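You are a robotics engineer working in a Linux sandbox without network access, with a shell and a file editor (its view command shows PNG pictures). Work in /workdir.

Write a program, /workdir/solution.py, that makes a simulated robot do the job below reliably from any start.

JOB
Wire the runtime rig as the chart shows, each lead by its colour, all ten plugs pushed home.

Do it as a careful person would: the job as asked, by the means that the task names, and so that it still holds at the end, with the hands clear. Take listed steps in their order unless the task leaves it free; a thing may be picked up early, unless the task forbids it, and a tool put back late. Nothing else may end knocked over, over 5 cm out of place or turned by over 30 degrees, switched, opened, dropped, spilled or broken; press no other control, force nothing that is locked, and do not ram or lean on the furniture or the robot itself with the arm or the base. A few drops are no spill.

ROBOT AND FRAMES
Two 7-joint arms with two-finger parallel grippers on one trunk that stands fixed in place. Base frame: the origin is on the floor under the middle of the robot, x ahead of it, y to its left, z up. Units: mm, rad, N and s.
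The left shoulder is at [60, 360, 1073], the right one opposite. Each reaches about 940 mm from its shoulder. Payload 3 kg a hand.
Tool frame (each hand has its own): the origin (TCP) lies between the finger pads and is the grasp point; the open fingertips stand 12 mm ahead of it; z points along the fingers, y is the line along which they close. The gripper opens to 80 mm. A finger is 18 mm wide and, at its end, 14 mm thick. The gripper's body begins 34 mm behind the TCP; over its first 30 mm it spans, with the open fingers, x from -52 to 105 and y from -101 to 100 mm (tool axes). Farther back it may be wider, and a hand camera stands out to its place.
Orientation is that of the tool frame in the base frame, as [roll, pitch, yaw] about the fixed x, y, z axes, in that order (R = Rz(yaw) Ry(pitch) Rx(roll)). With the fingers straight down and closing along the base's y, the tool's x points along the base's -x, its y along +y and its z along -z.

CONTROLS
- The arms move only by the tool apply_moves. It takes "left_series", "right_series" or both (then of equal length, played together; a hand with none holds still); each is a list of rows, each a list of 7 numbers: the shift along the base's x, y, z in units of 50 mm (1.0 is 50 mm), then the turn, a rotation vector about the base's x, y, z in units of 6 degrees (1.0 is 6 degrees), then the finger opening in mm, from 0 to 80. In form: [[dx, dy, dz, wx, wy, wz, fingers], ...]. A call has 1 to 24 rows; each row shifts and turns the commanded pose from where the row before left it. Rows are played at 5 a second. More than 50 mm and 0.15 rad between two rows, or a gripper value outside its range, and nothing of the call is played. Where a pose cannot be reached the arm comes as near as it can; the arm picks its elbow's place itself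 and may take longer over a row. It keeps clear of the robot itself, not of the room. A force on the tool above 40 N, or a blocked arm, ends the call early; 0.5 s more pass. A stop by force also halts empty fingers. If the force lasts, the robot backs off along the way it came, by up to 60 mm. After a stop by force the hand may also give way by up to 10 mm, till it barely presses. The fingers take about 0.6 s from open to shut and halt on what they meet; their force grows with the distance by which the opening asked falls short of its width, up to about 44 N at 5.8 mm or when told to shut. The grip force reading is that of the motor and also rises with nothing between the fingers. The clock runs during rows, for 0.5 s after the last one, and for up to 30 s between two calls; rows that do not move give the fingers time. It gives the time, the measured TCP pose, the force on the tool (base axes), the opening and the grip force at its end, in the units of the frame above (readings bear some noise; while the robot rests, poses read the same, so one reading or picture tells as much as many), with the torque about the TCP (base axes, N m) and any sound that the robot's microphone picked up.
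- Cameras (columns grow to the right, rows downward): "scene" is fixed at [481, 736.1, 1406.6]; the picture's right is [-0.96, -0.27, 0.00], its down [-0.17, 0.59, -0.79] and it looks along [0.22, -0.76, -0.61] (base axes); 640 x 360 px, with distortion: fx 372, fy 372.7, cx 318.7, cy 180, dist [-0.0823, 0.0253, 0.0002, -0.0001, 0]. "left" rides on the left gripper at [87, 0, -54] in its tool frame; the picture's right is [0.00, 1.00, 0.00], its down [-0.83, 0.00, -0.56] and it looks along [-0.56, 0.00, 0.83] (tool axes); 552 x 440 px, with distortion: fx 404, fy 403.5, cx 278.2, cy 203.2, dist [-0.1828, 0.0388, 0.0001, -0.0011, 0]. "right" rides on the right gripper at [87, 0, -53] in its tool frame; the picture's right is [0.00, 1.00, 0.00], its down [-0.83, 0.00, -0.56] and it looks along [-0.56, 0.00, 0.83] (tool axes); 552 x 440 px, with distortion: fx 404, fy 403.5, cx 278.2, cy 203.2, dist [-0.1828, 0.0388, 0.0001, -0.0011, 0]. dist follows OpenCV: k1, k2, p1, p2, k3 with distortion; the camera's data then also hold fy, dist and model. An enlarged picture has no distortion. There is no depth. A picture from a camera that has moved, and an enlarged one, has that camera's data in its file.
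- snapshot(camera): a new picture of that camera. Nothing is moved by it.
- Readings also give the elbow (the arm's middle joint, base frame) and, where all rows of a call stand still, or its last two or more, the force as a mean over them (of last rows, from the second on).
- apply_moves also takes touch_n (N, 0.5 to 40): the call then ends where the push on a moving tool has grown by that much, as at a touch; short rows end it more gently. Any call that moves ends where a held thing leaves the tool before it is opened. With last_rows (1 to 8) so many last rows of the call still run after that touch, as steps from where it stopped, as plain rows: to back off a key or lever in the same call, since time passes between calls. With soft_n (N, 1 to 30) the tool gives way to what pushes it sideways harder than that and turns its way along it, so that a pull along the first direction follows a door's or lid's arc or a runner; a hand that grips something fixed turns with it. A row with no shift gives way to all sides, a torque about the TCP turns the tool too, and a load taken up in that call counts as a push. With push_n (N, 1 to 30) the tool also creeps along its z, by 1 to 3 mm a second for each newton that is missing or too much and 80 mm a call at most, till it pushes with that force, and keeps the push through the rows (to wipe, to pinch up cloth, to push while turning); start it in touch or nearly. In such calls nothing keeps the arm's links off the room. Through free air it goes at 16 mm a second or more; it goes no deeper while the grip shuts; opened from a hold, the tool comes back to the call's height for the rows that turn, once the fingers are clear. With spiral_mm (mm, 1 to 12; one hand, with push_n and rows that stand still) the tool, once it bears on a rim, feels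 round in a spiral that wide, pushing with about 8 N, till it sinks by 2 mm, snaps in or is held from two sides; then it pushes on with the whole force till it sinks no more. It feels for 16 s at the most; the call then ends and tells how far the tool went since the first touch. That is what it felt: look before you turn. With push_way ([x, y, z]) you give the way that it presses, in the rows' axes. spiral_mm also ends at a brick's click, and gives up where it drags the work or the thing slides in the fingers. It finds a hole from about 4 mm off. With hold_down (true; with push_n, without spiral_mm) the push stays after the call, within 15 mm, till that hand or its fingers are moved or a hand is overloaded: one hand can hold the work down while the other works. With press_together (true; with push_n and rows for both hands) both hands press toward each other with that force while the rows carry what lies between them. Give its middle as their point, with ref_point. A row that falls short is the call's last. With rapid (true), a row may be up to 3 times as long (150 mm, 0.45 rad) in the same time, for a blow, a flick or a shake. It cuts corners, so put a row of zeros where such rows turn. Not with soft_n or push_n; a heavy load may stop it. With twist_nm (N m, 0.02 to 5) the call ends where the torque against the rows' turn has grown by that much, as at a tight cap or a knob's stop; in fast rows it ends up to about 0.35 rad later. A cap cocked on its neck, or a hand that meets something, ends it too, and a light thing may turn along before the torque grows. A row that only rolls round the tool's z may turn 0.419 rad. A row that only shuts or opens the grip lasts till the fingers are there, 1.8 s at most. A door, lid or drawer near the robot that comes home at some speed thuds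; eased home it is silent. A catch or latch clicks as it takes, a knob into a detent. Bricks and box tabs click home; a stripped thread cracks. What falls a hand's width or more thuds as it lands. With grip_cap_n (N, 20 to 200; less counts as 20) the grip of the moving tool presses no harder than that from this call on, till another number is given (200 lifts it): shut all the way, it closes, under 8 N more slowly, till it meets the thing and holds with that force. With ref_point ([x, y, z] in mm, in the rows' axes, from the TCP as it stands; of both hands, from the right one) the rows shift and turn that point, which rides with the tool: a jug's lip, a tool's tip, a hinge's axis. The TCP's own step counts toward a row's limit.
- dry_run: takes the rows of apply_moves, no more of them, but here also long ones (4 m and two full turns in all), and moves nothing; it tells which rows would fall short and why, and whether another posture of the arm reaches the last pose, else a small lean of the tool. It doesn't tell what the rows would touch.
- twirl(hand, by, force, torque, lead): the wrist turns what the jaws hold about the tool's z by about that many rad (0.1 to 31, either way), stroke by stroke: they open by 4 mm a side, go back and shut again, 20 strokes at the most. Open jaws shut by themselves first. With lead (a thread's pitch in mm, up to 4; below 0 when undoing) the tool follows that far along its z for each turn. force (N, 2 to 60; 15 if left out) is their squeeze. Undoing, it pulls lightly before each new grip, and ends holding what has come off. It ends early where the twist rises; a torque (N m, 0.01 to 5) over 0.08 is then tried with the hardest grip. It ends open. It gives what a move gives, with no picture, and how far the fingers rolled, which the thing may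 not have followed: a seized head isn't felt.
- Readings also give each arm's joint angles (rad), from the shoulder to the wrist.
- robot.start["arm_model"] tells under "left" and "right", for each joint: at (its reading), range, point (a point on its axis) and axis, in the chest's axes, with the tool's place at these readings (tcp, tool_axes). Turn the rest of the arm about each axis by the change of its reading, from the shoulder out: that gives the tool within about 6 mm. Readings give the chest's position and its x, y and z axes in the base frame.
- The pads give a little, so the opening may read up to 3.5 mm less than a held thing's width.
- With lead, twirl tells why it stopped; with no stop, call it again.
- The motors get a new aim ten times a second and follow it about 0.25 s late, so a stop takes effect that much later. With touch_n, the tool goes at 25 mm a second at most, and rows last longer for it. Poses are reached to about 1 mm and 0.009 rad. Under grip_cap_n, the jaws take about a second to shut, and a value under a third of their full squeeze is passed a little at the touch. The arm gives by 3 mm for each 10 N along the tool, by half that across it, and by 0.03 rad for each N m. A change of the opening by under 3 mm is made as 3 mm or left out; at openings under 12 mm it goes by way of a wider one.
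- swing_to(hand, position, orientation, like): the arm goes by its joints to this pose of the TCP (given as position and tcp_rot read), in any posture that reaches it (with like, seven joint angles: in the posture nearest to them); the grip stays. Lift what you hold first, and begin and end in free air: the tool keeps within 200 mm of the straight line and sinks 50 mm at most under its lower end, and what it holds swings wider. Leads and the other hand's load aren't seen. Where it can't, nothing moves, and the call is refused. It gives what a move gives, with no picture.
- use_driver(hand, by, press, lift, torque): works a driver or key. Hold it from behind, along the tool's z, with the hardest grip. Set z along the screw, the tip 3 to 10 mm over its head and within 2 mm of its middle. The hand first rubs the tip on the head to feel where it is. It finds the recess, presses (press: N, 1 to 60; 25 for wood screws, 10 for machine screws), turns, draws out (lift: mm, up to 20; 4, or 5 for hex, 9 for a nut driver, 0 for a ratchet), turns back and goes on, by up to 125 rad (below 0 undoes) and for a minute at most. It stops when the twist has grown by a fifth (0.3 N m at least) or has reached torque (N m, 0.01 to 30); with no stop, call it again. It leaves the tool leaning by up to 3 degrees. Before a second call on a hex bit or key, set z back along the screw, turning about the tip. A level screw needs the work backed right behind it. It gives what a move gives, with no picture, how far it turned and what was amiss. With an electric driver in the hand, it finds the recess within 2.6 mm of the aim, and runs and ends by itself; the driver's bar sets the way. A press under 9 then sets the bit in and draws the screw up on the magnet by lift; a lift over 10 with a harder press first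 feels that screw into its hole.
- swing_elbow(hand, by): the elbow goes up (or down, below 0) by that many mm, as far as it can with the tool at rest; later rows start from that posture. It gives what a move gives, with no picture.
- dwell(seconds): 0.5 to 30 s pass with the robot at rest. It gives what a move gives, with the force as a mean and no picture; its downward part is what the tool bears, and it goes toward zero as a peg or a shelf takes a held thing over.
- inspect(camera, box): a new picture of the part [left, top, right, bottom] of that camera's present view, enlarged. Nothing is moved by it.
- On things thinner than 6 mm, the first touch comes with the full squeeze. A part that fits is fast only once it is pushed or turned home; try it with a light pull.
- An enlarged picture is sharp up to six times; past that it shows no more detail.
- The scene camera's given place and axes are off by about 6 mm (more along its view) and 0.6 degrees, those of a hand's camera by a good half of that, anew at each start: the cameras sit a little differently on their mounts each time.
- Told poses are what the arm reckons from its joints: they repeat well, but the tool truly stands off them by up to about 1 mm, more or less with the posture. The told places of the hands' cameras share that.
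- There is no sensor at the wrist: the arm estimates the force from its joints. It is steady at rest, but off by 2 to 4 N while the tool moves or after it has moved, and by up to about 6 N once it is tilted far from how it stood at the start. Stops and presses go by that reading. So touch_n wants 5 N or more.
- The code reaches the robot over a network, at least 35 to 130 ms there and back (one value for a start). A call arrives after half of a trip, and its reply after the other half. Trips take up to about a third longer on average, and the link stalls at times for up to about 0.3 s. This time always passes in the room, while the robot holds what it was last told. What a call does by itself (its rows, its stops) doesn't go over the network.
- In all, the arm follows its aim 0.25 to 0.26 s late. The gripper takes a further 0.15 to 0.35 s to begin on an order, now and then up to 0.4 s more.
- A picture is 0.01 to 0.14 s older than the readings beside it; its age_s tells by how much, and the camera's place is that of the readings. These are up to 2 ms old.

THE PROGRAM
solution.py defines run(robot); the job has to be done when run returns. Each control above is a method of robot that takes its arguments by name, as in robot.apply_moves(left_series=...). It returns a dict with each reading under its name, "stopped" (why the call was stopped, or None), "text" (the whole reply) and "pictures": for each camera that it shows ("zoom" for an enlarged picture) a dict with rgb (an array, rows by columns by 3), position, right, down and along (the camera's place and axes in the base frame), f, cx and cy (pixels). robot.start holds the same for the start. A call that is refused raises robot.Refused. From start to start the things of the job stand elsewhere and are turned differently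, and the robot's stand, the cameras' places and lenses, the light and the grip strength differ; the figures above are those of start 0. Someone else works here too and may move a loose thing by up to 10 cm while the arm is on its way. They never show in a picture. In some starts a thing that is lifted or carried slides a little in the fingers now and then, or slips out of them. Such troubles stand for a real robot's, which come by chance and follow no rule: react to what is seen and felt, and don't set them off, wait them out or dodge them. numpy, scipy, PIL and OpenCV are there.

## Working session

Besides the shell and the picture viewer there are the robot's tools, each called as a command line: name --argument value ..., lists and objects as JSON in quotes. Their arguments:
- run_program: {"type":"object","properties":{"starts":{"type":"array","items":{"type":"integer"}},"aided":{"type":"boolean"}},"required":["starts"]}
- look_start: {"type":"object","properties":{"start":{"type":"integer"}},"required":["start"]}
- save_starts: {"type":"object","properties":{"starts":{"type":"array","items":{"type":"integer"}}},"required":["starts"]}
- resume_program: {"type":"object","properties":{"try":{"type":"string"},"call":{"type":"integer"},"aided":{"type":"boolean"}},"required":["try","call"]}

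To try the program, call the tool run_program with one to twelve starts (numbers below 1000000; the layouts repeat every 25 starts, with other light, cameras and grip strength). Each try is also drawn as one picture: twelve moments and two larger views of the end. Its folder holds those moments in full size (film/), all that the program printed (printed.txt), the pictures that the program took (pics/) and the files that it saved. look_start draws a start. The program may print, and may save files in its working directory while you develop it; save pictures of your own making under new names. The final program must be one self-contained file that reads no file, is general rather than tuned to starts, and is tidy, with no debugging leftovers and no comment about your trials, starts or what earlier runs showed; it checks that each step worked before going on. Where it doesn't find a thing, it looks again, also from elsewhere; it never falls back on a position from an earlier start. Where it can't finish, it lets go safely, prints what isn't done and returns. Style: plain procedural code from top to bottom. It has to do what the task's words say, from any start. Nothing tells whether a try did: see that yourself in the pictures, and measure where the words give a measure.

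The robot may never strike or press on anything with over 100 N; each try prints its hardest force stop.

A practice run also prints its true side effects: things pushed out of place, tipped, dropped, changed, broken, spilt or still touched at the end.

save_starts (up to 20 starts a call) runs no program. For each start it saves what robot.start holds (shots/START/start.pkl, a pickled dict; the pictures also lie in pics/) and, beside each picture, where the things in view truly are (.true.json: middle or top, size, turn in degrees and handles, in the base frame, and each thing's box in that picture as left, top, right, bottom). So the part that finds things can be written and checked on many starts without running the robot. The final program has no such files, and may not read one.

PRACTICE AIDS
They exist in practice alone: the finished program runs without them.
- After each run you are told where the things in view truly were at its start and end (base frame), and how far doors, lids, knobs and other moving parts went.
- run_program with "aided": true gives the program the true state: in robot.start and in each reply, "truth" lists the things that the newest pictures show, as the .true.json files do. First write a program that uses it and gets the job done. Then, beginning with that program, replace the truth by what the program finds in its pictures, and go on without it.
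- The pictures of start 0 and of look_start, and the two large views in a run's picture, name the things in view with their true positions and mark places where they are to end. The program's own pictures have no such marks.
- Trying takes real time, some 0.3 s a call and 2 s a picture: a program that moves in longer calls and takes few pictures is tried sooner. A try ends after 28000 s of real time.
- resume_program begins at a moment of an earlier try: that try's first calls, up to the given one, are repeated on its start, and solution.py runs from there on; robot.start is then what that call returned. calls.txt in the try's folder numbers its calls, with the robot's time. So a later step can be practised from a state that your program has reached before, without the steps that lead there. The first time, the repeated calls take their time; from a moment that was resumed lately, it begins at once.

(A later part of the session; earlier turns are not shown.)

```bash
cd /workdir; ls; wc -l src/*; cat build.sh
```

```text
__pycache__
build.sh
cam.py
dev.py
e1.py
e2.py
e3.py
ed.py
ev.py
foot
kin.py
km.py
km2.py
lg.sh
lib0.py
mm.py
mont.py
pics
ps.py
rg.sh
runs
shots
solution.py
src
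st.py
start0
t1.py
t10.py
t11.py
t12.py
t13.py
t14.py
t15.py
t16.py
t17.py
t18.py
t19.py
t2.py
t20.py
t21.py
t22.py
t23.py
t24.py
t25.py
t26.py
t27.py
t28.py
t28b.py
t29.py
t3.py
t30.py
t31.py
t32.py
t33.py
t34.py
t35.py
t4.py
t5.py
t6.py
t7.py
t8.py
t9.py
t_cal.py
t_cal2.py
t_col.py
t_face.py
t_face2.py
t_kin.py
t_kin2.py
t_kin3.py
t_map.py
t_plug.py
tmp
   79 src/0_head.py
   98 src/a_kin.py
  150 src/b_arm.py
   63 src/b_cam.py
  172 src/c_box.py
  164 src/d_plug.py
  143 src/e_survey.py
  440 src/f_grip.py
  162 src/g_insert.py
  165 src/h_main.py
 1636 total
#!/bin/bash
# build.sh [footer]: concatenate src/*.py (+ a development footer) into solution.py; without a footer, the final build
cd /workdir
if [ -n "$1" ]; then cat src/*.py "$@" > solution.py
else cat src/*.py | grep -v '#D$' | sed 's/if not cell\["boxes"\] and not survey/if not survey/; s/ as refusal:/:/' | sed -e :a -e '/^\n*$/{$d;N;ba' -e '}' > solution.py; fi
python3 -m py_compile solution.py; wc -l solution.py
```

```bash
cd /workdir; cat src/0_head* src/a_kin* src/b_arm*
```

```text
"""Wire the runtime rig as its chart shows: five leads, ten plugs, each pushed home."""
import cv2
import numpy as np
from scipy.optimize import least_squares, minimize
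from scipy.spatial.transform import Rotation

# Lengths are in mm, angles in rad, forces in N.
UP = np.array([0.0, 0.0, 1.0])
TABLE_Z = 740.0
SOCKET_Z = TABLE_Z + 42.0
LABEL_HEIGHT = 55.5
BENCH_DEPTH = 265.0
CAMERA_MOUNT = np.array([87.0, 0.0, -54.0])

# The chart: each lead's two sockets, the left one first.
WIRING = {
    "red": (("supply", "OUT +"), ("driver", "IN +")),
    "black": (("supply", "OUT -"), ("driver", "IN -")),
    "yellow": (("driver", "LED OUT"), ("sphere", "LED")),
    "green": (("sphere", "LUX"), ("logger", "CH 1")),
    "white": (("sphere", "TEMP"), ("logger", "CH 2")),
}

# Instruments: size (width, depth, height), colours, the title's width, and for each socket
# its place to the right of the face's middle, its kind and its label's width.
BOXES = {
    "supply": dict(size=(125, 170, 110), paint=(100, 103, 110), ink=(190, 190, 185), title=86, display=True,
                   sockets={"OUT -": (-28, "black", 37), "OUT +": (28, "red", 40)}),
    "driver": dict(size=(165, 120, 95), paint=(50, 50, 51), ink=(190, 190, 185), title=95, display=False,
                   sockets={"IN +": (-54, "red", 26), "IN -": (0, "black", 22), "LED OUT": (54, "barrel", 42)}),
    "sphere": dict(size=(165, 160, 95), paint=(180, 180, 175), ink=(15, 15, 15), title=113, display=False,
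                   sockets={"LED": (-54, "barrel", 28), "LUX": (0, "jack", 28), "TEMP": (54, "jack", 39)}),
    "logger": dict(size=(125, 120, 110), paint=(30, 62, 125), ink=(190, 190, 185), title=66, display=True,
                   sockets={"CH 1": (-28, "jack", 31), "CH 2": (28, "jack", 31)}),
}
# Sockets as rings from the outside in: (radius, colour).
SOCKET_RINGS = {
    "red": ((9.5, (150, 50, 45)), (3.15, (130, 130, 130)), (2.55, (45, 45, 45))),
    "black": ((9.5, (45, 45, 45)), (3.15, (130, 130, 130)), (2.55, (45, 45, 45))),
    "barrel": ((9.5, (140, 140, 140)), (3.4, (45, 45, 45))),
    "jack": ((9.5, (140, 140, 140)), (2.4, (45, 45, 45))),
}

# Plugs: a round body with a tapered boot behind it; (body radius, pin radius, pin length).
BODY = 30.0
BOOT = 12.0
PLUGS = {"red": (6.0, 2.0, 14.0), "black": (6.0, 2.0, 14.0), "yellow": (6.0, 2.75, 8.0),
         "green": (5.5, 1.75, 12.0), "white": (5.5, 1.75, 12.0)}
# Colours as the logarithm of their ratio to the bench top's colour.
TINTS = {"red": (0.15, -0.8, -0.9), "black": (-0.92, -0.92, -0.92), "yellow": (0.32, 0.13, -0.98),
         "green": (-0.85, -0.1, -0.6), "white": (0.28, 0.28, 0.27),
         "bench": (0.0, 0.0, 0.0), "shadow": (-0.35, -0.35, -0.35)}

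HANDS = {"left": ("supply", "driver"), "right": ("sphere", "logger")}
PLUG_LIKENESS = 0.52
CLEAR_LIKENESS = 0.63
FACE_LIKENESS = 0.75
LETTERING_LIKENESS = 0.68
SOCKET_LIKENESS = 0.65
SEATED_LIKENESS = 0.6
OPENING = 26.0
HOVER = 55.0
CARRY_Z = 815.0
STAND_OFF = 40.0
CABLE_REACH = 275.0
SHIFT_COST = 10.0
OVERHANG_COST = 40.0
LANE = (115.0, 32.0)
BOX_SLIDE = 42.0
TILT = np.radians(44)
EASY_POSTURE = np.array([-0.4, 0.9, 0.8, 2.05, -1.9, 0.65, -1.35])
DOME_RADIUS = 60.0
ELBOW_LENGTH = 120.0
ELBOW_RADIUS = 53.0
WRIST_RADIUS = 85.0
LEAST_DEXTERITY = 0.12
WALL_FROM_RIG = 542.0


# ---------------------------------------------------------------- geometry and arm postures

def turn(axis, angle):
    x, y, z = axis
    k = np.array([[0, -z, y], [z, 0, -x], [-y, x, 0]])
    return np.eye(3) + np.sin(angle) * k + (1 - np.cos(angle)) * k @ k


def heading(yaw):
    return np.array([np.cos(yaw), np.sin(yaw), 0.0])


def wrap(angle):
    return (angle + np.pi) % (2 * np.pi) - np.pi


def grip_axes(yaw, tilt=TILT, roll=0.0):
    """Tool axes with the fingers leaning forward by tilt and the camera on the far side."""
    return turn(UP, yaw) @ turn([1, 0, 0], roll) @ turn([0, 1, 0], -tilt) @ np.diag([1.0, -1.0, -1.0])


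def arm_chain(cell, hand, q):
    """Tool position and axes, and the joints' points and axes, at the joint angles q."""
    model = cell["arms"][hand]
    rot, shift = np.eye(3), cell["chest"].copy()
    points, axes = np.zeros((7, 3)), np.zeros((7, 3))
    for i in range(7):
        points[i] = rot @ model["point"][i] + shift
        axes[i] = rot @ model["axis"][i]
        rot = rot @ turn(model["axis"][i], q[i] - model["at"][i])
        shift = points[i] - rot @ model["point"][i]
    return rot @ model["tcp"] + shift, rot @ model["tool_axes"].T, points, axes


def wall_gaps(cell, points, axes):
    """For both ends of the elbow and for the wrist: the joint that it lies at, its middle and its gap to the wall."""
    balls = [(3, points[3] + end * ELBOW_LENGTH / 2 * axes[3], ELBOW_RADIUS) for end in (-1, 1)]
    balls += [(joint, points[joint], WRIST_RADIUS) for joint in (5, 6)]
    return [(joint, middle, middle[1] - radius - cell["wall"]) for joint, middle, radius in balls]


def arm_state(cell, hand, q, pos, rot):
    """By how much a posture misses a tool pose, the tool's Jacobian, and the joints' points and axes."""
    at, axes_now, points, axes = arm_chain(cell, hand, q)
    miss = np.r_[(pos - at) / 300, Rotation.from_matrix(rot @ axes_now.T).as_rotvec()]
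    return miss, np.vstack([np.cross(axes, at - points).T / 300, axes.T]), points, axes


def sound_posture(cell, hand, q, pos, rot):
    """Whether a posture reaches a pose and keeps off the joint limits and the wall."""
    low, high = cell["arms"][hand]["range"].T
    miss, _, points, axes = arm_state(cell, hand, q, pos, rot)
    return np.abs(miss).max() < 0.01 and np.minimum(q - low, high - q).min() > 0.1 \
        and min(gap for _, _, gap in wall_gaps(cell, points, axes)) > 0


def posture(cell, hand, pos, rot):
    """Joint angles for a tool pose that keep off the joint limits and the wall, or None."""
    low, high = cell["arms"][hand]["range"].T
    q = EASY_POSTURE.copy()
    for _ in range(60):
        miss, jacobian, points, axes = arm_state(cell, hand, q, pos, rot)
        under, over = np.exp(np.minimum((low - q) / 0.15, 1)), np.exp(np.minimum((q - high) / 0.15, 1))
        slope = 0.02 * (q - EASY_POSTURE) + 2 * (over - under)
        curve = np.diag(0.05 + 2 * (under + over) / 0.15)
        for joint, middle, gap in wall_gaps(cell, points, axes):
            lever = np.zeros(7)
            lever[:joint] = np.cross(axes[:joint], middle - points[:joint])[:, 1] / 15
            weight = 0.3 * np.exp(min(-gap / 15, 1))
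            slope -= weight * lever
            curve += weight * np.outer(lever, lever)
        step = np.linalg.solve(curve + 1e4 * jacobian.T @ jacobian, 1e4 * jacobian.T @ miss - slope)
        q += step * min(1.0, 0.25 / max(np.abs(step).max(), 1e-9))
        if np.abs(step).max() < 5e-3:
            break
    return q if sound_posture(cell, hand, q, pos, rot) else None


def can_follow(cell, hand, q, rot, *stops):
    """Whether the arm can go from a posture straight through these places.

    On straight lines it moves its joints as little as it can; near a singular posture that throws the elbow out.
    """
    for start, end in zip(stops, stops[1:]):
        for pos in np.linspace(start, end, int(np.linalg.norm(end - start) / 12) + 2)[1:]:
            miss, jacobian = arm_state(cell, hand, q, pos, rot)[:2]
            q = q + np.linalg.pinv(jacobian) @ miss
            if np.linalg.svd(jacobian, compute_uv=False)[-1] < LEAST_DEXTERITY or not sound_posture(cell, hand, q, pos, rot):
                return False
    return True


def reachable(cell, hand, rot, *stops):
    """Whether the arm can swing to the first of these places and go straight on through the others."""
    q = posture(cell, hand, stops[0], rot)
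    return q is not None and can_follow(cell, hand, q, rot, *stops)


# ---------------------------------------------------------------- moving and looking

def tool_pose(cell, hand):
    now = cell["now"]
    return np.array(now[hand + "_position"]), Rotation.from_euler("xyz", now[hand + "_tcp_rot"]).as_matrix()


def joints(cell, hand):
    return np.array(cell["now"][hand + "_joint angles"])


def arrived(cell, hand, pos, rot):
    at, axes = tool_pose(cell, hand)
    return np.linalg.norm(at - pos) < 4 and Rotation.from_matrix(rot @ axes.T).magnitude() < 0.04


def glide(cell, hand, pos, rot, opening, stride=25.0, rest=0, **options):
    """Move the tool along a straight line; tells whether it got there."""
    start, axes = cell["aim"][hand]
    shift, spin = pos - start, Rotation.from_matrix(rot @ axes.T).as_rotvec()
    count = int(np.clip(np.ceil(max(np.linalg.norm(shift) / stride, np.linalg.norm(spin) / 0.07)), 1, 24 - rest))
    rows = [[*(shift / count / 50), *(np.degrees(spin) / count / 6), opening]] * count
    rows += [[0] * 6 + [opening]] * rest
    cell["now"] = cell["robot"].apply_moves(**{hand + "_series": rows}, **options)
    cell["aim"][hand] = tool_pose(cell, hand) if cell["now"]["stopped"] else (pos, rot)
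    return not cell["now"]["stopped"] and arrived(cell, hand, pos, rot)


def corners(origin, axes, xs, ys, zs):
    return origin + np.stack(np.meshgrid(xs, ys, zs), axis=-1).reshape(-1, 3) @ axes.T


def hand_points(opening):
    """Points that fill the fingers, the gripper's body and its camera, in the tool frame."""
    half = opening / 2
    parts = [((-20, 20), (-101, 101), (-60, -34)), ((-30, 30), (-101, 101), (-95, -62)),
             ((-54, -30), (-18, 18), (-84, -47)), ((80, 104), (-14, 14), (-66, -54)), ((90, 113), (-14, 14), (-84, -68)),
             ((-40, 40), (-40, 40), (-200, -200))]
    for side in (-1, 1):
        parts += [((-9, 9), (side * half, side * (half + 14)), (-6, 12)),
                  ((-9, 9), (side * (half + 3), side * (half + 20)), (-13, -13)),
                  ((-10, 10), (side * (half + 8), side * (half + 27)), (-34, -20))]
    return np.vstack([corners(0, np.eye(3), *[np.linspace(a, b, int(abs(b - a) / 13) + 2) for a, b in part])
                      for part in parts])


def solids(cell):
    """The instruments and the plugs in their sockets, as (origin, axes, low corner, high corner)."""
    found = []
    for name, pose in cell["boxes"].items():
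        width, depth, height = BOXES[name]["size"]
        found.append((face_frame(pose)[0], turn(UP, pose[2]), (0, -width / 2, 0), (depth, width / 2, height)))
    for name, label in cell["plugged"]:
        pose = cell["boxes"][name]
        found += [(socket_point(pose, name, label), turn(UP, pose[2]), (-length, -radius, -radius), (0, radius, radius))
                  for length, radius in ((BODY, 6), (BODY + BOOT + 10, 4))]
    return found


def clearance(cell, points):
    """The least distance from these points to an instrument, a plug in its socket or the wall."""
    least = points[:, 1].min() - cell["wall"]
    for origin, axes, low, high in solids(cell):
        local = (points - origin) @ axes
        least = min(least, np.linalg.norm(local - np.clip(local, low, high), axis=1).min())
    if "sphere" in cell["boxes"]:
        pose = cell["boxes"]["sphere"]
        dome = face_frame(pose)[0] + heading(pose[2]) * BOXES["sphere"]["size"][1] / 2 + UP * BOXES["sphere"]["size"][2]
        least = min(least, np.linalg.norm(points - dome, axis=1).min() - DOME_RADIUS)
    return least


def swing_is_clear(cell, hand, q_from, q_to, shape):
    """Whether the hand and the arm keep off everything while the joints go from one posture to the other."""
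    gaps = []
    for share in np.linspace(0, 1, 12):
        pos, rot, *chain = arm_chain(cell, hand, q_from + share * (q_to - q_from))
        points = pos + shape @ rot.T
        arm_gap = min(gap for _, _, gap in wall_gaps(cell, *chain))
        gaps.append(min(clearance(cell, points), points[:, 2].min() - TABLE_Z - 6, arm_gap + 16))
    return min(gaps) >= min(12, gaps[0] - 1, gaps[-1] - 1)


def travel(cell, hand, pos, rot, load=()):
    """Swing the arm through free air to a pose, over the top where the straight way is not clear."""
    shape = np.vstack([hand_points(cell["now"][hand + "_gripper_width"]), *load])
    here, axes = tool_pose(cell, hand)
    for height in (0, 830, 860) if len(load) else (0, 830, 860, 900, 980):
        route = [(np.r_[p[:2], height], r) for p, r in ((here, axes), (pos, rot)) if p[2] < height - 5] + [(pos, rot)]
        postures = [joints(cell, hand)] + [posture(cell, hand, *stop) for stop in route]
        if all(q is not None for q in postures) and all(
                swing_is_clear(cell, hand, a, b, shape) for a, b in zip(postures, postures[1:])):
            break
    else:
        log("travel: no route", hand, pos)  #D
        return False
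    for (place, axes), q in zip(route, postures[1:]):
        try:
            cell["now"] = cell["robot"].swing_to(hand=hand, position=list(place), like=list(q),
                                                 orientation=list(Rotation.from_matrix(axes).as_euler("xyz")))
        except cell["robot"].Refused as refusal:
            log("travel refused", hand, place, refusal)  #D
            return False
        cell["aim"][hand] = tool_pose(cell, hand) if cell["now"]["stopped"] else (place, axes)
        if cell["now"]["stopped"] or not arrived(cell, hand, place, axes):
            log("travel failed", hand, place, tool_pose(cell, hand)[0], cell["now"]["stopped"])  #D
            return False
    return True


def set_fingers(cell, hand, opening):
    glide(cell, hand, *cell["aim"][hand], opening, rest=2)
    return cell["now"][hand + "_gripper_width"]


def park(cell, hand):
    side = 1 if hand == "left" else -1
    place = np.array([520, max(400 * side, cell["wall"] + 200), 1010])
    return np.linalg.norm(tool_pose(cell, hand)[0] - place) < 30 or travel(cell, hand, place, grip_axes(0.3 * side, 0.5))


def make_room(cell, hand):
    """Park the other hand."""
    return park(cell, "right" if hand == "left" else "left")


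def look(cell, hand, around=None):
    """A picture from a hand's camera; enlarged to the given points, if any."""
    if around is None:
        picture = cell["robot"].snapshot(camera=hand)["pictures"][hand]
    else:
        pixels = project(around[0], around[1])
        box = np.clip(np.r_[pixels.min(axis=0), pixels.max(axis=0)], 0, np.tile(around[0]["rgb"].shape[1::-1], 2))
        picture = cell["robot"].inspect(camera=hand, box=box.astype(int).tolist())["pictures"]["zoom"]
    return dict(corrected(picture, cell["fix"][hand]), hand=hand, tool=tool_pose(cell, hand),
                opening=cell["now"][hand + "_gripper_width"])


def new_cell(robot):
    """All that the program knows of the robot and the rig."""
    arms = {hand: {key: np.array(value, float) for key, value in robot.start["arm_model"][hand].items()}
            for hand in HANDS}
    for model in arms.values():
        model["axis"] /= np.linalg.norm(model["axis"], axis=1)[:, None]
    cell = dict(robot=robot, now=robot.start, arms=arms, chest=np.array(robot.start["chest position"]),
                wall=-np.inf, boxes={}, plugged={}, stuck=set(), last_seen={}, misses=[], fix={hand: np.zeros(6) for hand in HANDS})
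    cell["aim"] = {hand: tool_pose(cell, hand) for hand in HANDS}
    return cell
```

```bash
cd /workdir; cat src/f_grip*
```

```text
# ---------------------------------------------------------------- taking a plug
# A grip has a hand, the plug's pose, the fingers' tilt, how far behind the plug's shoulder the TCP lies
# (back), the hand's turn against the plug (skew), the opening on the way down and a cost.
# A grip on the cable reckons with the pose that the plug would have if the cable ran straight.

def grip_height(tilt):
    """The TCP's height at which the fingertips just clear the bench."""
    return TABLE_Z + 1.2 + 12 * np.cos(tilt) + 9 * np.sin(tilt)


def half_turn(grip):
    """Pi for a grip with the hand the other way round, so that the pin points at its back; else 0."""
    return np.pi * (abs(grip["skew"]) > 2)


def grasp_pose(pose, grip):
    place = np.r_[pose[:2], grip_height(grip["tilt"]) + grip.get("rise", 0)] + heading(pose[2]) * (BODY / 2 - grip["back"])
    return place, grip_axes(pose[2] + grip["skew"], grip["tilt"])


def expected_shoulder(colour, grip):
    """Where the held plug's shoulder should lie from the TCP: ahead, to the left, up."""
    return np.array([grip["back"], 0, TABLE_Z + PLUGS[colour][0] + 0.2 - grip.get("height", grip_height(grip["tilt"]))])


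def home_pose(point, yaw, grip, shoulder):
    """The tool's pose that puts the held plug's shoulder on a socket."""
    frame = turn(UP, yaw) @ turn([1, 0, 0], grip["roll"])
    return point - frame @ shoulder, grip_axes(yaw, grip["tilt"], grip["roll"])


def hand_gap(cell, pos, rot, opening, rises=(0,)):
    points = pos + hand_points(opening) @ rot.T
    return clearance(cell, np.vstack([points + UP * rise for rise in rises]))


def covered_area(plug, points, colours=WIRING):
    """How many of these points, a square millimetre each, show leads of these colours.

    The plug itself does not count, nor its shadow as black, nor the shine on its pin as white.
    """
    bench = plug["bench"]
    along, across, _ = np.moveaxis((points - np.r_[plug["pose"][:2], 0]) @ turn(UP, plug["pose"][2]), -1, 0)
    _, pin_radius, pin = PLUGS[plug["colour"]]
    in_pin = np.minimum(pin_radius - abs(across), pin / 2 - abs(along - (BODY + pin) / 2))
    inside = np.maximum(plug_outline(plug["colour"], along, across), in_pin)
    own = dict(black=inside > -3, white=in_pin > -2)
    own[plug["colour"]] = inside + 0.35 * np.maximum(-along - BODY / 2 - 6, 0) > (-3 if plug["colour"] in own else -1.5)
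    return sum((map_values(bench, bench["crisp " + colour], points) * np.logical_not(own.get(colour)) for colour in colours),
               np.zeros(along.shape))


def clutter(plug, grip):
    """The area of other things where the fingertips come down and, counting more, between them."""
    reach, half = 5 if grip["tilt"] > 0.2 else 10, grip["opening"] / 2
    along, across = np.arange(-reach, reach + 1.0), np.arange(-half - 15, half + 15.5)
    place = np.r_[grasp_pose(plug["pose"], grip)[0][:2], plug["pose"][2] + grip["skew"]]
    area = covered_area(plug, plug_grid(place, along + 2 * (grip["tilt"] > 0.2), across))
    return float(area.sum(axis=1) @ np.where(abs(across) < half, 1.6, 1.0))


def overhang(cell, plug, grip, across):
    """The area of plugged leads under the fingers' whole length, for each of these places across them."""
    place = np.r_[grasp_pose(plug["pose"], grip)[0][:2], plug["pose"][2] + grip["skew"]]
    along = np.arange(-10 - 25 * np.tan(grip["tilt"]), 10)
    return covered_area(plug, plug_grid(place, along, across), set(cell["plugged"].values())).sum(axis=1)


def overhung(cell, plug, grip):
    """Whether a plugged lead may hang where the open fingers would catch it."""
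    return overhang(cell, plug, grip, np.arange(-grip["opening"] / 2 - 8, grip["opening"] / 2 + 8)).sum() > 20


def leans_back(cell, yaw, tilt):
    """Whether a hand turned and tilted like this has its wrist on the robot's side of the instruments."""
    return tilt == 0 or abs(wrap(yaw - rig_yaw(cell))) < 1.6


def grasp_options(cell, plug, tilt, back, skews):
    """The ways to take a plug with this tilt and at this place along it, with their costs."""
    options = []
    for skew in np.radians(skews):
        if not leans_back(cell, plug["pose"][2] + skew, tilt):
            continue
        slant = abs(np.arctan(np.tan(skew)))
        width = 2 * PLUGS[plug["colour"]][0]
        least = (width + 18 * np.sin(slant)) / np.cos(slant) + 6.5
        for more in (0, 6, 15):
            grip = dict(pose=plug["pose"], tilt=tilt, back=back, skew=skew, opening=least + more,
                        thickness=(width - 3 if back < BODY else 0.5, width + 0.5))
            pos, rot = grasp_pose(plug["pose"], grip)
            gap = hand_gap(cell, pos, rot, grip["opening"], (0, 20))
            if gap > 4:
                cost = 8 * slant + 0.05 * abs(more - 6) + 0.4 * max(0, 12 - gap) + 0.08 * clutter(plug, grip)
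                cost += OVERHANG_COST * overhung(cell, plug, grip) + 5 * misses_at(cell, pos, 9)
                options.append(dict(grip, cost=cost))
    return options


def with_hands(options, hands, y):
    """The options for each of these hands, the cheapest first; the far hand costs more."""
    far = {"left": max(0, -y) / 40, "right": max(0, y) / 40}
    return sorted((dict(option, hand=hand, cost=option["cost"] + far[hand]) for option in options for hand in hands),
                  key=lambda option: option["cost"])


def can_grasp(cell, hand, pos, rot, *onward):
    """Whether the arm can come down to a pose from above, and go on from there by these shifts."""
    return reachable(cell, hand, rot, pos + UP * HOVER, pos, *[pos + shift for shift in onward])


def best_roll(cell, colour, socket, tilt, back):
    """The hand's roll about the plug that keeps it off its neighbours at a socket: (cost, roll)."""
    point, yaw = socket_place(cell, socket), cell["boxes"][socket[0]][2]
    fits = []
    for roll in np.radians((0, 7, -7, 14, -14)):
        grip = dict(tilt=tilt, back=back, roll=roll)
        gap = hand_gap(cell, *home_pose(point, yaw, grip, expected_shoulder(colour, grip)), 20)
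        fits.append((6 * abs(roll) + max(0, 5 - gap) + 99 * (gap < 1.5), roll))
    return min(fits)


def plan_grip(cell, plug, socket, hands=HANDS):
    """The best grip that both takes the plug from the bench and fits at the socket, or None."""
    point, yaw = socket_place(cell, socket), cell["boxes"][socket[0]][2]
    options = []
    for tilt, back in [(t, b) for t in np.radians((44, 38, 32)) for b in (23, 26, 20)]:
        cost, roll = best_roll(cell, plug["colour"], socket, tilt, back)
        cost += 8 * (TILT - tilt) + 0.15 * abs(back - 23)
        if cost < 50:
            options += [dict(grip, roll=roll, cost=grip["cost"] + cost)
                        for grip in grasp_options(cell, plug, tilt, back, (0, 10, -10, 20, -20, 32, -32))]
    refused = set()
    for grip in with_hands(options, hands, (point[1] + plug["pose"][1]) / 2):
        hand, key = grip["hand"], (grip["hand"], grip["tilt"], grip["skew"])
        if key not in refused and key[:2] not in refused:
            home, rot = home_pose(point, yaw, grip, expected_shoulder(plug["colour"], grip))
            before = home - heading(yaw) * (PLUGS[plug["colour"]][2] + STAND_OFF)
            if not reachable(cell, hand, rot, np.r_[before[:2], CARRY_Z], before, home):
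                refused.add(key[:2])
            elif can_grasp(cell, hand, *grasp_pose(plug["pose"], grip)):
                return grip
            refused.add(key)
    return None


def in_lane(cell, pose, sockets):
    """Whether a plug lies where the plug and the cable in one of these sockets hang over it."""
    for socket in sockets:
        grasp = np.r_[pose[:2], SOCKET_Z] - heading(pose[2]) * 8
        depth, aside, _ = (socket_place(cell, socket) - grasp) @ turn(UP, cell["boxes"][socket[0]][2])
        if depth < LANE[0] and abs(aside) < LANE[1]:
            return True
    return False


def depth_of(cell, place):
    """How far a place lies in front of the nearest instrument."""
    pose = min(cell["boxes"].values(), key=lambda box: abs(box[1] - place[1]))
    return (pose[:2] - place[:2]) @ heading(pose[2])[:2]


def crossed(cell, plug, pose):
    """Whether another lead that is plugged in runs over a plug at this pose, or close by it."""
    others = set(cell["plugged"].values()) - {plug["colour"]}
    return covered_area(plug, plug_grid(pose, np.arange(-40.0, 8), np.arange(-19.0, 20)), others).sum() > 20


def rest_cost(cell, plug, pose):
    """How ill a place suits a plug that is to be taken from there again."""
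    foreign = [socket for colour, pair in WIRING.items() for socket in pair
               if colour != plug["colour"] or socket in cell["plugged"]]
    grid = plug_grid(pose, np.arange(-25.0, 30), np.arange(-28.0, 29))
    area = covered_area(plug, grid).sum() + 0.2 * map_values(plug["bench"], plug["bench"]["doubt"], grid).sum()
    lanes = sum(in_lane(cell, pose + (0, off, 0), foreign) for off in (-6, 0, 6))
    return 0.01 * area + 8 * crossed(cell, plug, pose) + 2 * lanes


def cable_allows(cell, colour, pos, spare=0.0):
    """Whether a lead reaches from its plugged end, if any, to pos with some length to spare."""
    anchors = [socket_place(cell, socket) - heading(rig_yaw(cell)) * (BODY + BOOT)
               for socket in WIRING[colour] if socket in cell["plugged"]]
    return all(np.linalg.norm(pos - anchor) + spare < CABLE_REACH for anchor in anchors)


def free_spots(cell, plug, socket):
    """Places on the way to its socket to lay a plug down, the freest first: (cost, x, y)."""
    yaw, point = rig_yaw(cell), socket_place(cell, socket)
    spots = []
    for depth, aside in [(d, a) for d in (70, 90, 110, 135) for a in range(-200, 201, 8)]:
        place = point + turn(UP, yaw) @ (-depth, aside, 0)
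        way = np.linalg.norm(place[:2] - plug["pose"][:2])
        if way > 12 and cable_allows(cell, plug["colour"], place, 20) \
                and cell["boxes"]["logger"][1] - 110 < place[1] < cell["boxes"]["supply"][1] + 95:
            cost = rest_cost(cell, plug, np.r_[place[:2], yaw]) + 0.008 * abs(aside) + 0.025 * way + (depth > LANE[0])
            spots.append((cost, *place[:2]))
    return sorted(spots)


def plan_shift(cell, plug, spots, hands=HANDS):
    """A grip that only takes a plug to a free spot and turns it toward the instruments, or None."""
    skews = [skew + flip for skew in (0, 20, -20, 40, -40) for flip in (0, 180)]
    under = crossed(cell, plug, plug["pose"])
    options = [dict(grip, cost=grip["cost"] + 0.08 * abs(back - 15) + 0.5 * half_turn(grip) + 6 * under)
               for back in (15, 4, 26, 36) for tilt in np.radians((44, 22, 0))
               for grip in grasp_options(cell, plug, tilt, back, skews)]
    aims = sorted((cost + 5 * abs(off), x, y, rig_yaw(cell) + off) for cost, x, y in spots
                  for off in np.radians((0, 30, -30, 60, -60, 90, -90)))[:400]
    best, tested = None, set()
    for grip in with_hands(options, hands, plug["pose"][1]):
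        hand, key = grip["hand"], (grip["hand"], grip["tilt"], grip["skew"])
        if key in tested or not aims or (best is not None and grip["cost"] + aims[0][0] > best["cost"]):
            continue
        tested.add(key)
        if not can_grasp(cell, hand, *grasp_pose(plug["pose"], grip)):
            continue
        for cost, *aim in [aim for aim in aims if leans_back(cell, aim[3] + half_turn(grip), grip["tilt"])][:20]:
            if best is not None and grip["cost"] + cost >= best["cost"]:
                break
            pos, rot = grasp_pose(np.array(aim), dict(grip, skew=half_turn(grip)))
            if hand_gap(cell, pos, rot, OPENING, (0, 20)) > 6 and can_grasp(cell, hand, pos, rot):
                best = dict(grip, cost=grip["cost"] + cost, aim=(pos, rot), spots=spots)
    return best


def tug_options(cell, plug):
    """Grips on the cable behind a plug, each with a pull that draws the plug along the cable's course."""
    course, options = plug["course"], []
    others = set(cell["plugged"].values()) - {plug["colour"]}
    for count in range(4, len(course) + 1, 3):
        place, back = course[count - 1], BODY + BOOT + 5 * count
        straight = dict(plug, pose=place + heading(place[2]) * (back - BODY / 2))
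        grips = [grip for tilt in np.radians((44, 22, 0))
                 for grip in grasp_options(cell, straight, tilt, back, (0, 20, -20, 40, -40, 180, 160, 200))]
        grips = sorted(grips, key=lambda grip: grip["cost"] + 3 * grip["tilt"])[:12]
        for yaw, length in [(place[2] + bend, length) for bend in (0, 0.5, -0.5) for length in (40, 60, 80, 105)]:
            path = course[:count] + [np.r_[place[:2], yaw] - heading(yaw) * step for step in range(5, length, 5)]
            end, pull = path[(length - 30) // 5], -heading(yaw) * length
            depth, askew = depth_of(cell, end), abs(wrap(end[2] - rig_yaw(cell)))
            swept = covered_area(plug, plug_grid(np.r_[place[:2], yaw], np.arange(-length - 15.0, 0), np.arange(-16.0, 17)), others)
            cost = 2 + 0.02 * (back + length) + 0.15 * max(0, 80 - depth, depth - 200) + 4 * max(0, askew - 0.5) \
                + rest_cost(cell, plug, end) + 0.02 * swept.sum()
            if cable_allows(cell, plug["colour"], np.r_[place[:2], TABLE_Z] + pull, 5 * count):
                options += [dict(grip, pull=pull, cost=grip["cost"] + 3 * grip["tilt"] + cost) for grip in grips]
    return options


def rake_options(cell, plug):
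    """Places behind a plug that lies crosswise near an instrument, from which shut fingers can rake it out."""
    options = []
    for yaw, tilt in [(rig_yaw(cell) + turned, tilt) for turned in (0, 0.3, -0.3) for tilt in np.radians((44, 33, 22))]:
        crosswise = abs(np.sin(plug["pose"][2] - yaw))
        if crosswise < 0.6 or depth_of(cell, plug["pose"]) > 110:
            continue
        for back, rise, ahead in ((36, 0, 12), (26, 0, 15), (15, 0, 15), (50, 0, 10), (26, 6, 7), (15, 6, 7), (22, 8, 2)):
            place = plug["pose"] + heading(plug["pose"][2]) * (BODY / 2 - back)
            pose = np.r_[(place + heading(yaw) * (ahead + 14 * np.sqrt(1 - crosswise ** 2)) / crosswise)[:2], yaw]
            grip = dict(pose=pose, tilt=tilt, back=BODY / 2, skew=0.0, rise=rise, opening=0.0, thickness=(-1, 1))
            pos, rot = grasp_pose(pose, grip)
            if hand_gap(cell, pos, rot, 0, (0, 20, 40)) > 2.5:
                area = covered_area(plug, plug_grid(pose, np.arange(-8.0, 13), np.arange(-16.0, 17))).sum()
                cost = 7 + 0.08 * (area + abs(back - 30)) + 0.3 * rise + 3 * (abs(yaw - rig_yaw(cell)) + TILT - tilt)
                cost += OVERHANG_COST * overhung(cell, plug, grip) + 5 * misses_at(cell, pos, 5)
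                options.append(dict(grip, pull=-heading(yaw) * 65, cost=cost))
    return options


def plan_drag(cell, plug):
    """A grip that tugs or rakes a plug along the bench to a better place, or None."""
    refused = set()
    for grip in with_hands(tug_options(cell, plug) + rake_options(cell, plug), HANDS, plug["pose"][1]):
        key = (grip["hand"], grip["tilt"], round(grip["pose"][2] + grip["skew"], 1))
        pos, rot = grasp_pose(grip["pose"], grip)
        if key not in refused and hand_gap(cell, pos + grip["pull"], rot, 20, (0, 20)) > 4:
            if can_grasp(cell, grip["hand"], pos, rot, grip["pull"], grip["pull"] + UP * HOVER):
                return grip
            refused.add(key)
    return None


def holds(cell, grip):
    """Whether the fingers stand as far apart as the part of the plug that they were to take is thick."""
    least, most = grip["thickness"]
    return least < cell["now"][grip["hand"] + "_gripper_width"] < most


def let_go(cell, hand):
    """Open the fingers and draw them back and up."""
    opening = max(cell["now"][hand + "_gripper_width"] + 9, 20)
    set_fingers(cell, hand, opening)
    pos, rot = cell["aim"][hand]
    glide(cell, hand, pos + UP * 35 - rot[:, 2] * 25, rot, opening)


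def look_closely(cell, plug, grip):
    """Bring the hand over a plug and find the plug again from there; None if it is not there."""
    hand = grip["hand"]
    pos, rot = grasp_pose(plug["pose"], dict(grip, back=4 if half_turn(grip) else max(grip["back"], 23)))
    if not make_room(cell, hand):
        return None
    wide = [opening for opening in (76, 56, 40) if hand_gap(cell, pos + UP * HOVER, rot, opening) > 6]
    set_fingers(cell, hand, max(wide + [grip["opening"]]))
    if not travel(cell, hand, pos + UP * HOVER, rot):
        return None
    view = look(cell, hand)
    found = find_plugs(bench_map(cell, view), plug["colour"])
    keep("close", view=view, colour=plug["colour"], cell=cell)  #D
    log("close", show(found), "true", true_plugs(plug["colour"]))  #D
    for other in found:
        if np.linalg.norm(other["pose"][:2] - plug["pose"][:2]) < 10 and abs(wrap(other["pose"][2] - plug["pose"][2])) < 0.3:
            return other
    return None


def side_step(cell, plug, grip):
    """The shift from a plug at which shut fingers come down clear of cables, or None."""
    pos, rot = grasp_pose(plug["pose"], grip)
    left, across = heading(plug["pose"][2] + grip["skew"] + np.pi / 2), np.arange(-75.0, 76)
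    areas = overhang(cell, plug, grip, across)
    steps = [(areas[abs(across - 1.15 * step) < 19].sum() + 0.3 * abs(step), step) for step in range(-44, 45, 4)
             if hand_gap(cell, pos + left * step + UP * 13, rot, 0, (0, 20, 40)) > 3]
    log("SWEEP", sorted(steps)[:3])  #D
    return left * min(steps)[1] if steps else None


def close_on(cell, plug, grip):
    """Lower the fingers round a plug, sweeping off any cable above it, and shut them; tells whether they got down."""
    hand, opening = grip["hand"], grip["opening"]
    pos, rot = grasp_pose(plug["pose"], grip)
    here, axes = tool_pose(cell, hand)
    if np.linalg.norm(pos + UP * HOVER - here) > 25 or Rotation.from_matrix(rot @ axes.T).magnitude() > 0.1 \
            or not can_follow(cell, hand, joints(cell, hand), rot, here, pos + UP * HOVER, pos):
        set_fingers(cell, hand, opening)
        if not make_room(cell, hand) or not travel(cell, hand, pos + UP * HOVER, rot):
            return False
    aside = side_step(cell, plug, grip) if overhung(cell, plug, grip) else None
    if aside is None:
        glide(cell, hand, pos + UP * (HOVER - 5), rot, opening, rest=3)
        near = glide(cell, hand, pos + UP * 16, rot, opening, stride=12)
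    else:
        glide(cell, hand, pos + aside + UP * (HOVER - 5), rot, 2, rest=4)
        near = glide(cell, hand, pos + aside + UP * 13, rot, 2, stride=5, touch_n=14) \
            and glide(cell, hand, pos + UP * 13, rot, 2, stride=5, touch_n=14)
        set_fingers(cell, hand, opening)
        keep("swept", view=look(cell, hand))  #D
        near = near and not overhung(cell, dict(plug, bench=bench_map(cell, look(cell, hand))), grip)
    if not near:
        log("not near", tool_pose(cell, hand)[0] - pos, cell["now"][hand + "_force"], cell["now"]["stopped"])  #D
        return False
    glide(cell, hand, pos, rot, opening, stride=5, touch_n=14)
    log("down", tool_pose(cell, hand)[0] - pos, cell["now"][hand + "_force"], bool(cell["now"]["stopped"]))  #D
    if tool_pose(cell, hand)[0][2] > pos[2] + 4.5:
        return False
    glide(cell, hand, pos, rot, opening)
    set_fingers(cell, hand, 0)
    grip["height"] = tool_pose(cell, hand)[0][2]
    log("shut", cell["now"][hand + "_gripper_width"], cell["now"][hand + "_force"], round(grip["height"] - pos[2], 1))  #D
    return True


def lift(cell, hand, height):
    pos, rot = cell["aim"][hand]
    return glide(cell, hand, np.r_[pos[:2], height], rot, 0, stride=15)


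def held_axes(rot, grip):
    """A held plug's axes: along its pin, to its left and up."""
    return rot @ grip_axes(0, grip["tilt"]).T @ turn(UP, half_turn(grip))


def snagged(view, colour, grip):
    """Whether another lead's cable lies across the held plug's body or pin."""
    pos, rot = view["tool"]
    frame, step = held_axes(rot, grip), 0.5
    shoulder = pos + frame @ (expected_shoulder(colour, grip) + UP * 2)
    along, across = np.arange(4 - BODY, PLUGS[colour][2], step), np.arange(-4.5, 4.6, step)
    patch, seen = sample(view, plane_grid(shoulder, frame[:, 0], frame[:, 1], along, across))
    around = sample(view, plane_grid(shoulder, frame[:, 0], frame[:, 1], np.arange(0.0, 20), np.arange(-22.0, 23)))[0]
    tint = np.log((patch + 2) / (np.median(around, axis=(0, 1)) + 2))
    hue = cv2.GaussianBlur(tint - tint.mean(-1, keepdims=True), (0, 0), 1.0)
    gaps = {name: np.linalg.norm(hue - np.subtract(TINTS[name], np.mean(TINTS[name])).round(1), axis=-1) for name in WIRING}
    foreign = seen & (along < -4) & (np.min(list(gaps.values()), axis=0) < gaps[colour] - 0.2)
    area = step ** 2 * cv2.morphologyEx(foreign.astype(np.uint8), cv2.MORPH_OPEN, np.ones((4, 4))).sum()
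    shares, spans = tint_shares(tint), []
    for other in set(WIRING) - {colour}:
        mask = cv2.morphologyEx((seen & (along > -6) & (shares[other] > 0.5)).astype(np.uint8), cv2.MORPH_OPEN, np.ones((3, 3)))
        spans += list(cv2.connectedComponentsWithStats(mask)[2][1:, cv2.CC_STAT_HEIGHT])
    log("foreign", area, spans)  #D
    return area > 10 or len(across) in spans


def covered_length(plug, grip):
    """How far a gripped plug has to be drawn back to come out from under the cables that cross it."""
    place = np.r_[grasp_pose(plug["pose"], grip)[0][:2], plug["pose"][2] + grip["skew"] - half_turn(grip)]
    along = np.arange(8.0, grip["back"] + PLUGS[plug["colour"]][2] + 6)
    areas = covered_area(plug, plug_grid(place, along, np.arange(-9.0, 10))).sum(axis=0)
    return float(np.sum(np.cumsum(areas) > 10))


def draw_back(cell, grip, length):
    """Slide the held plug backward along the bench."""
    hand = grip["hand"]
    pos, rot = cell["aim"][hand]
    goal = pos - held_axes(rot, grip)[:, 0] * (length + 6) + UP
    if length > 0 and hand_gap(cell, goal, rot, 20) > 3 and can_follow(cell, hand, joints(cell, hand), rot, pos, goal):
        log("DRAW", length)  #D
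        glide(cell, hand, goal, rot, 0, stride=5, touch_n=10)


def take(cell, plug, grip, height):
    """Grip a plug and raise it; where that fails or snags a cable, leave it lying."""
    hand = grip["hand"]
    if not close_on(cell, plug, grip) or not holds(cell, grip):
        let_go(cell, hand)
        return False
    draw_back(cell, grip, covered_length(plug, grip))
    lifted = lift(cell, hand, height) and holds(cell, grip)
    keep("lifted", view=look(cell, hand), colour=plug["colour"], grip=grip)  #D
    if lifted and not snagged(look(cell, hand), plug["colour"], grip):
        return True
    lay_down(cell, grip, 20 * lifted)
    return False


def held_points(grip):
    """Points along a held plug, in the tool frame."""
    return np.array([(grip["back"] + ahead, 0, -14) for ahead in range(-18, 15, 8)]) @ held_axes(np.eye(3), grip).T


def lay_down(cell, grip, retreat=0):
    """Lower the held plug to the bench, draw it back by retreat and let it go."""
    hand = grip["hand"]
    pos, rot = cell["aim"][hand]
    low = np.r_[pos[:2], grip_height(grip["tilt"]) + 1.5]
    if cell["now"][hand + "_gripper_width"] > 0.5:
        if pos[2] > low[2] + 20:
            glide(cell, hand, low + UP * 16, rot, 0, stride=12)
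        glide(cell, hand, low, rot, 0, stride=5, touch_n=8)
        draw_back(cell, grip, retreat)
    let_go(cell, hand)
```

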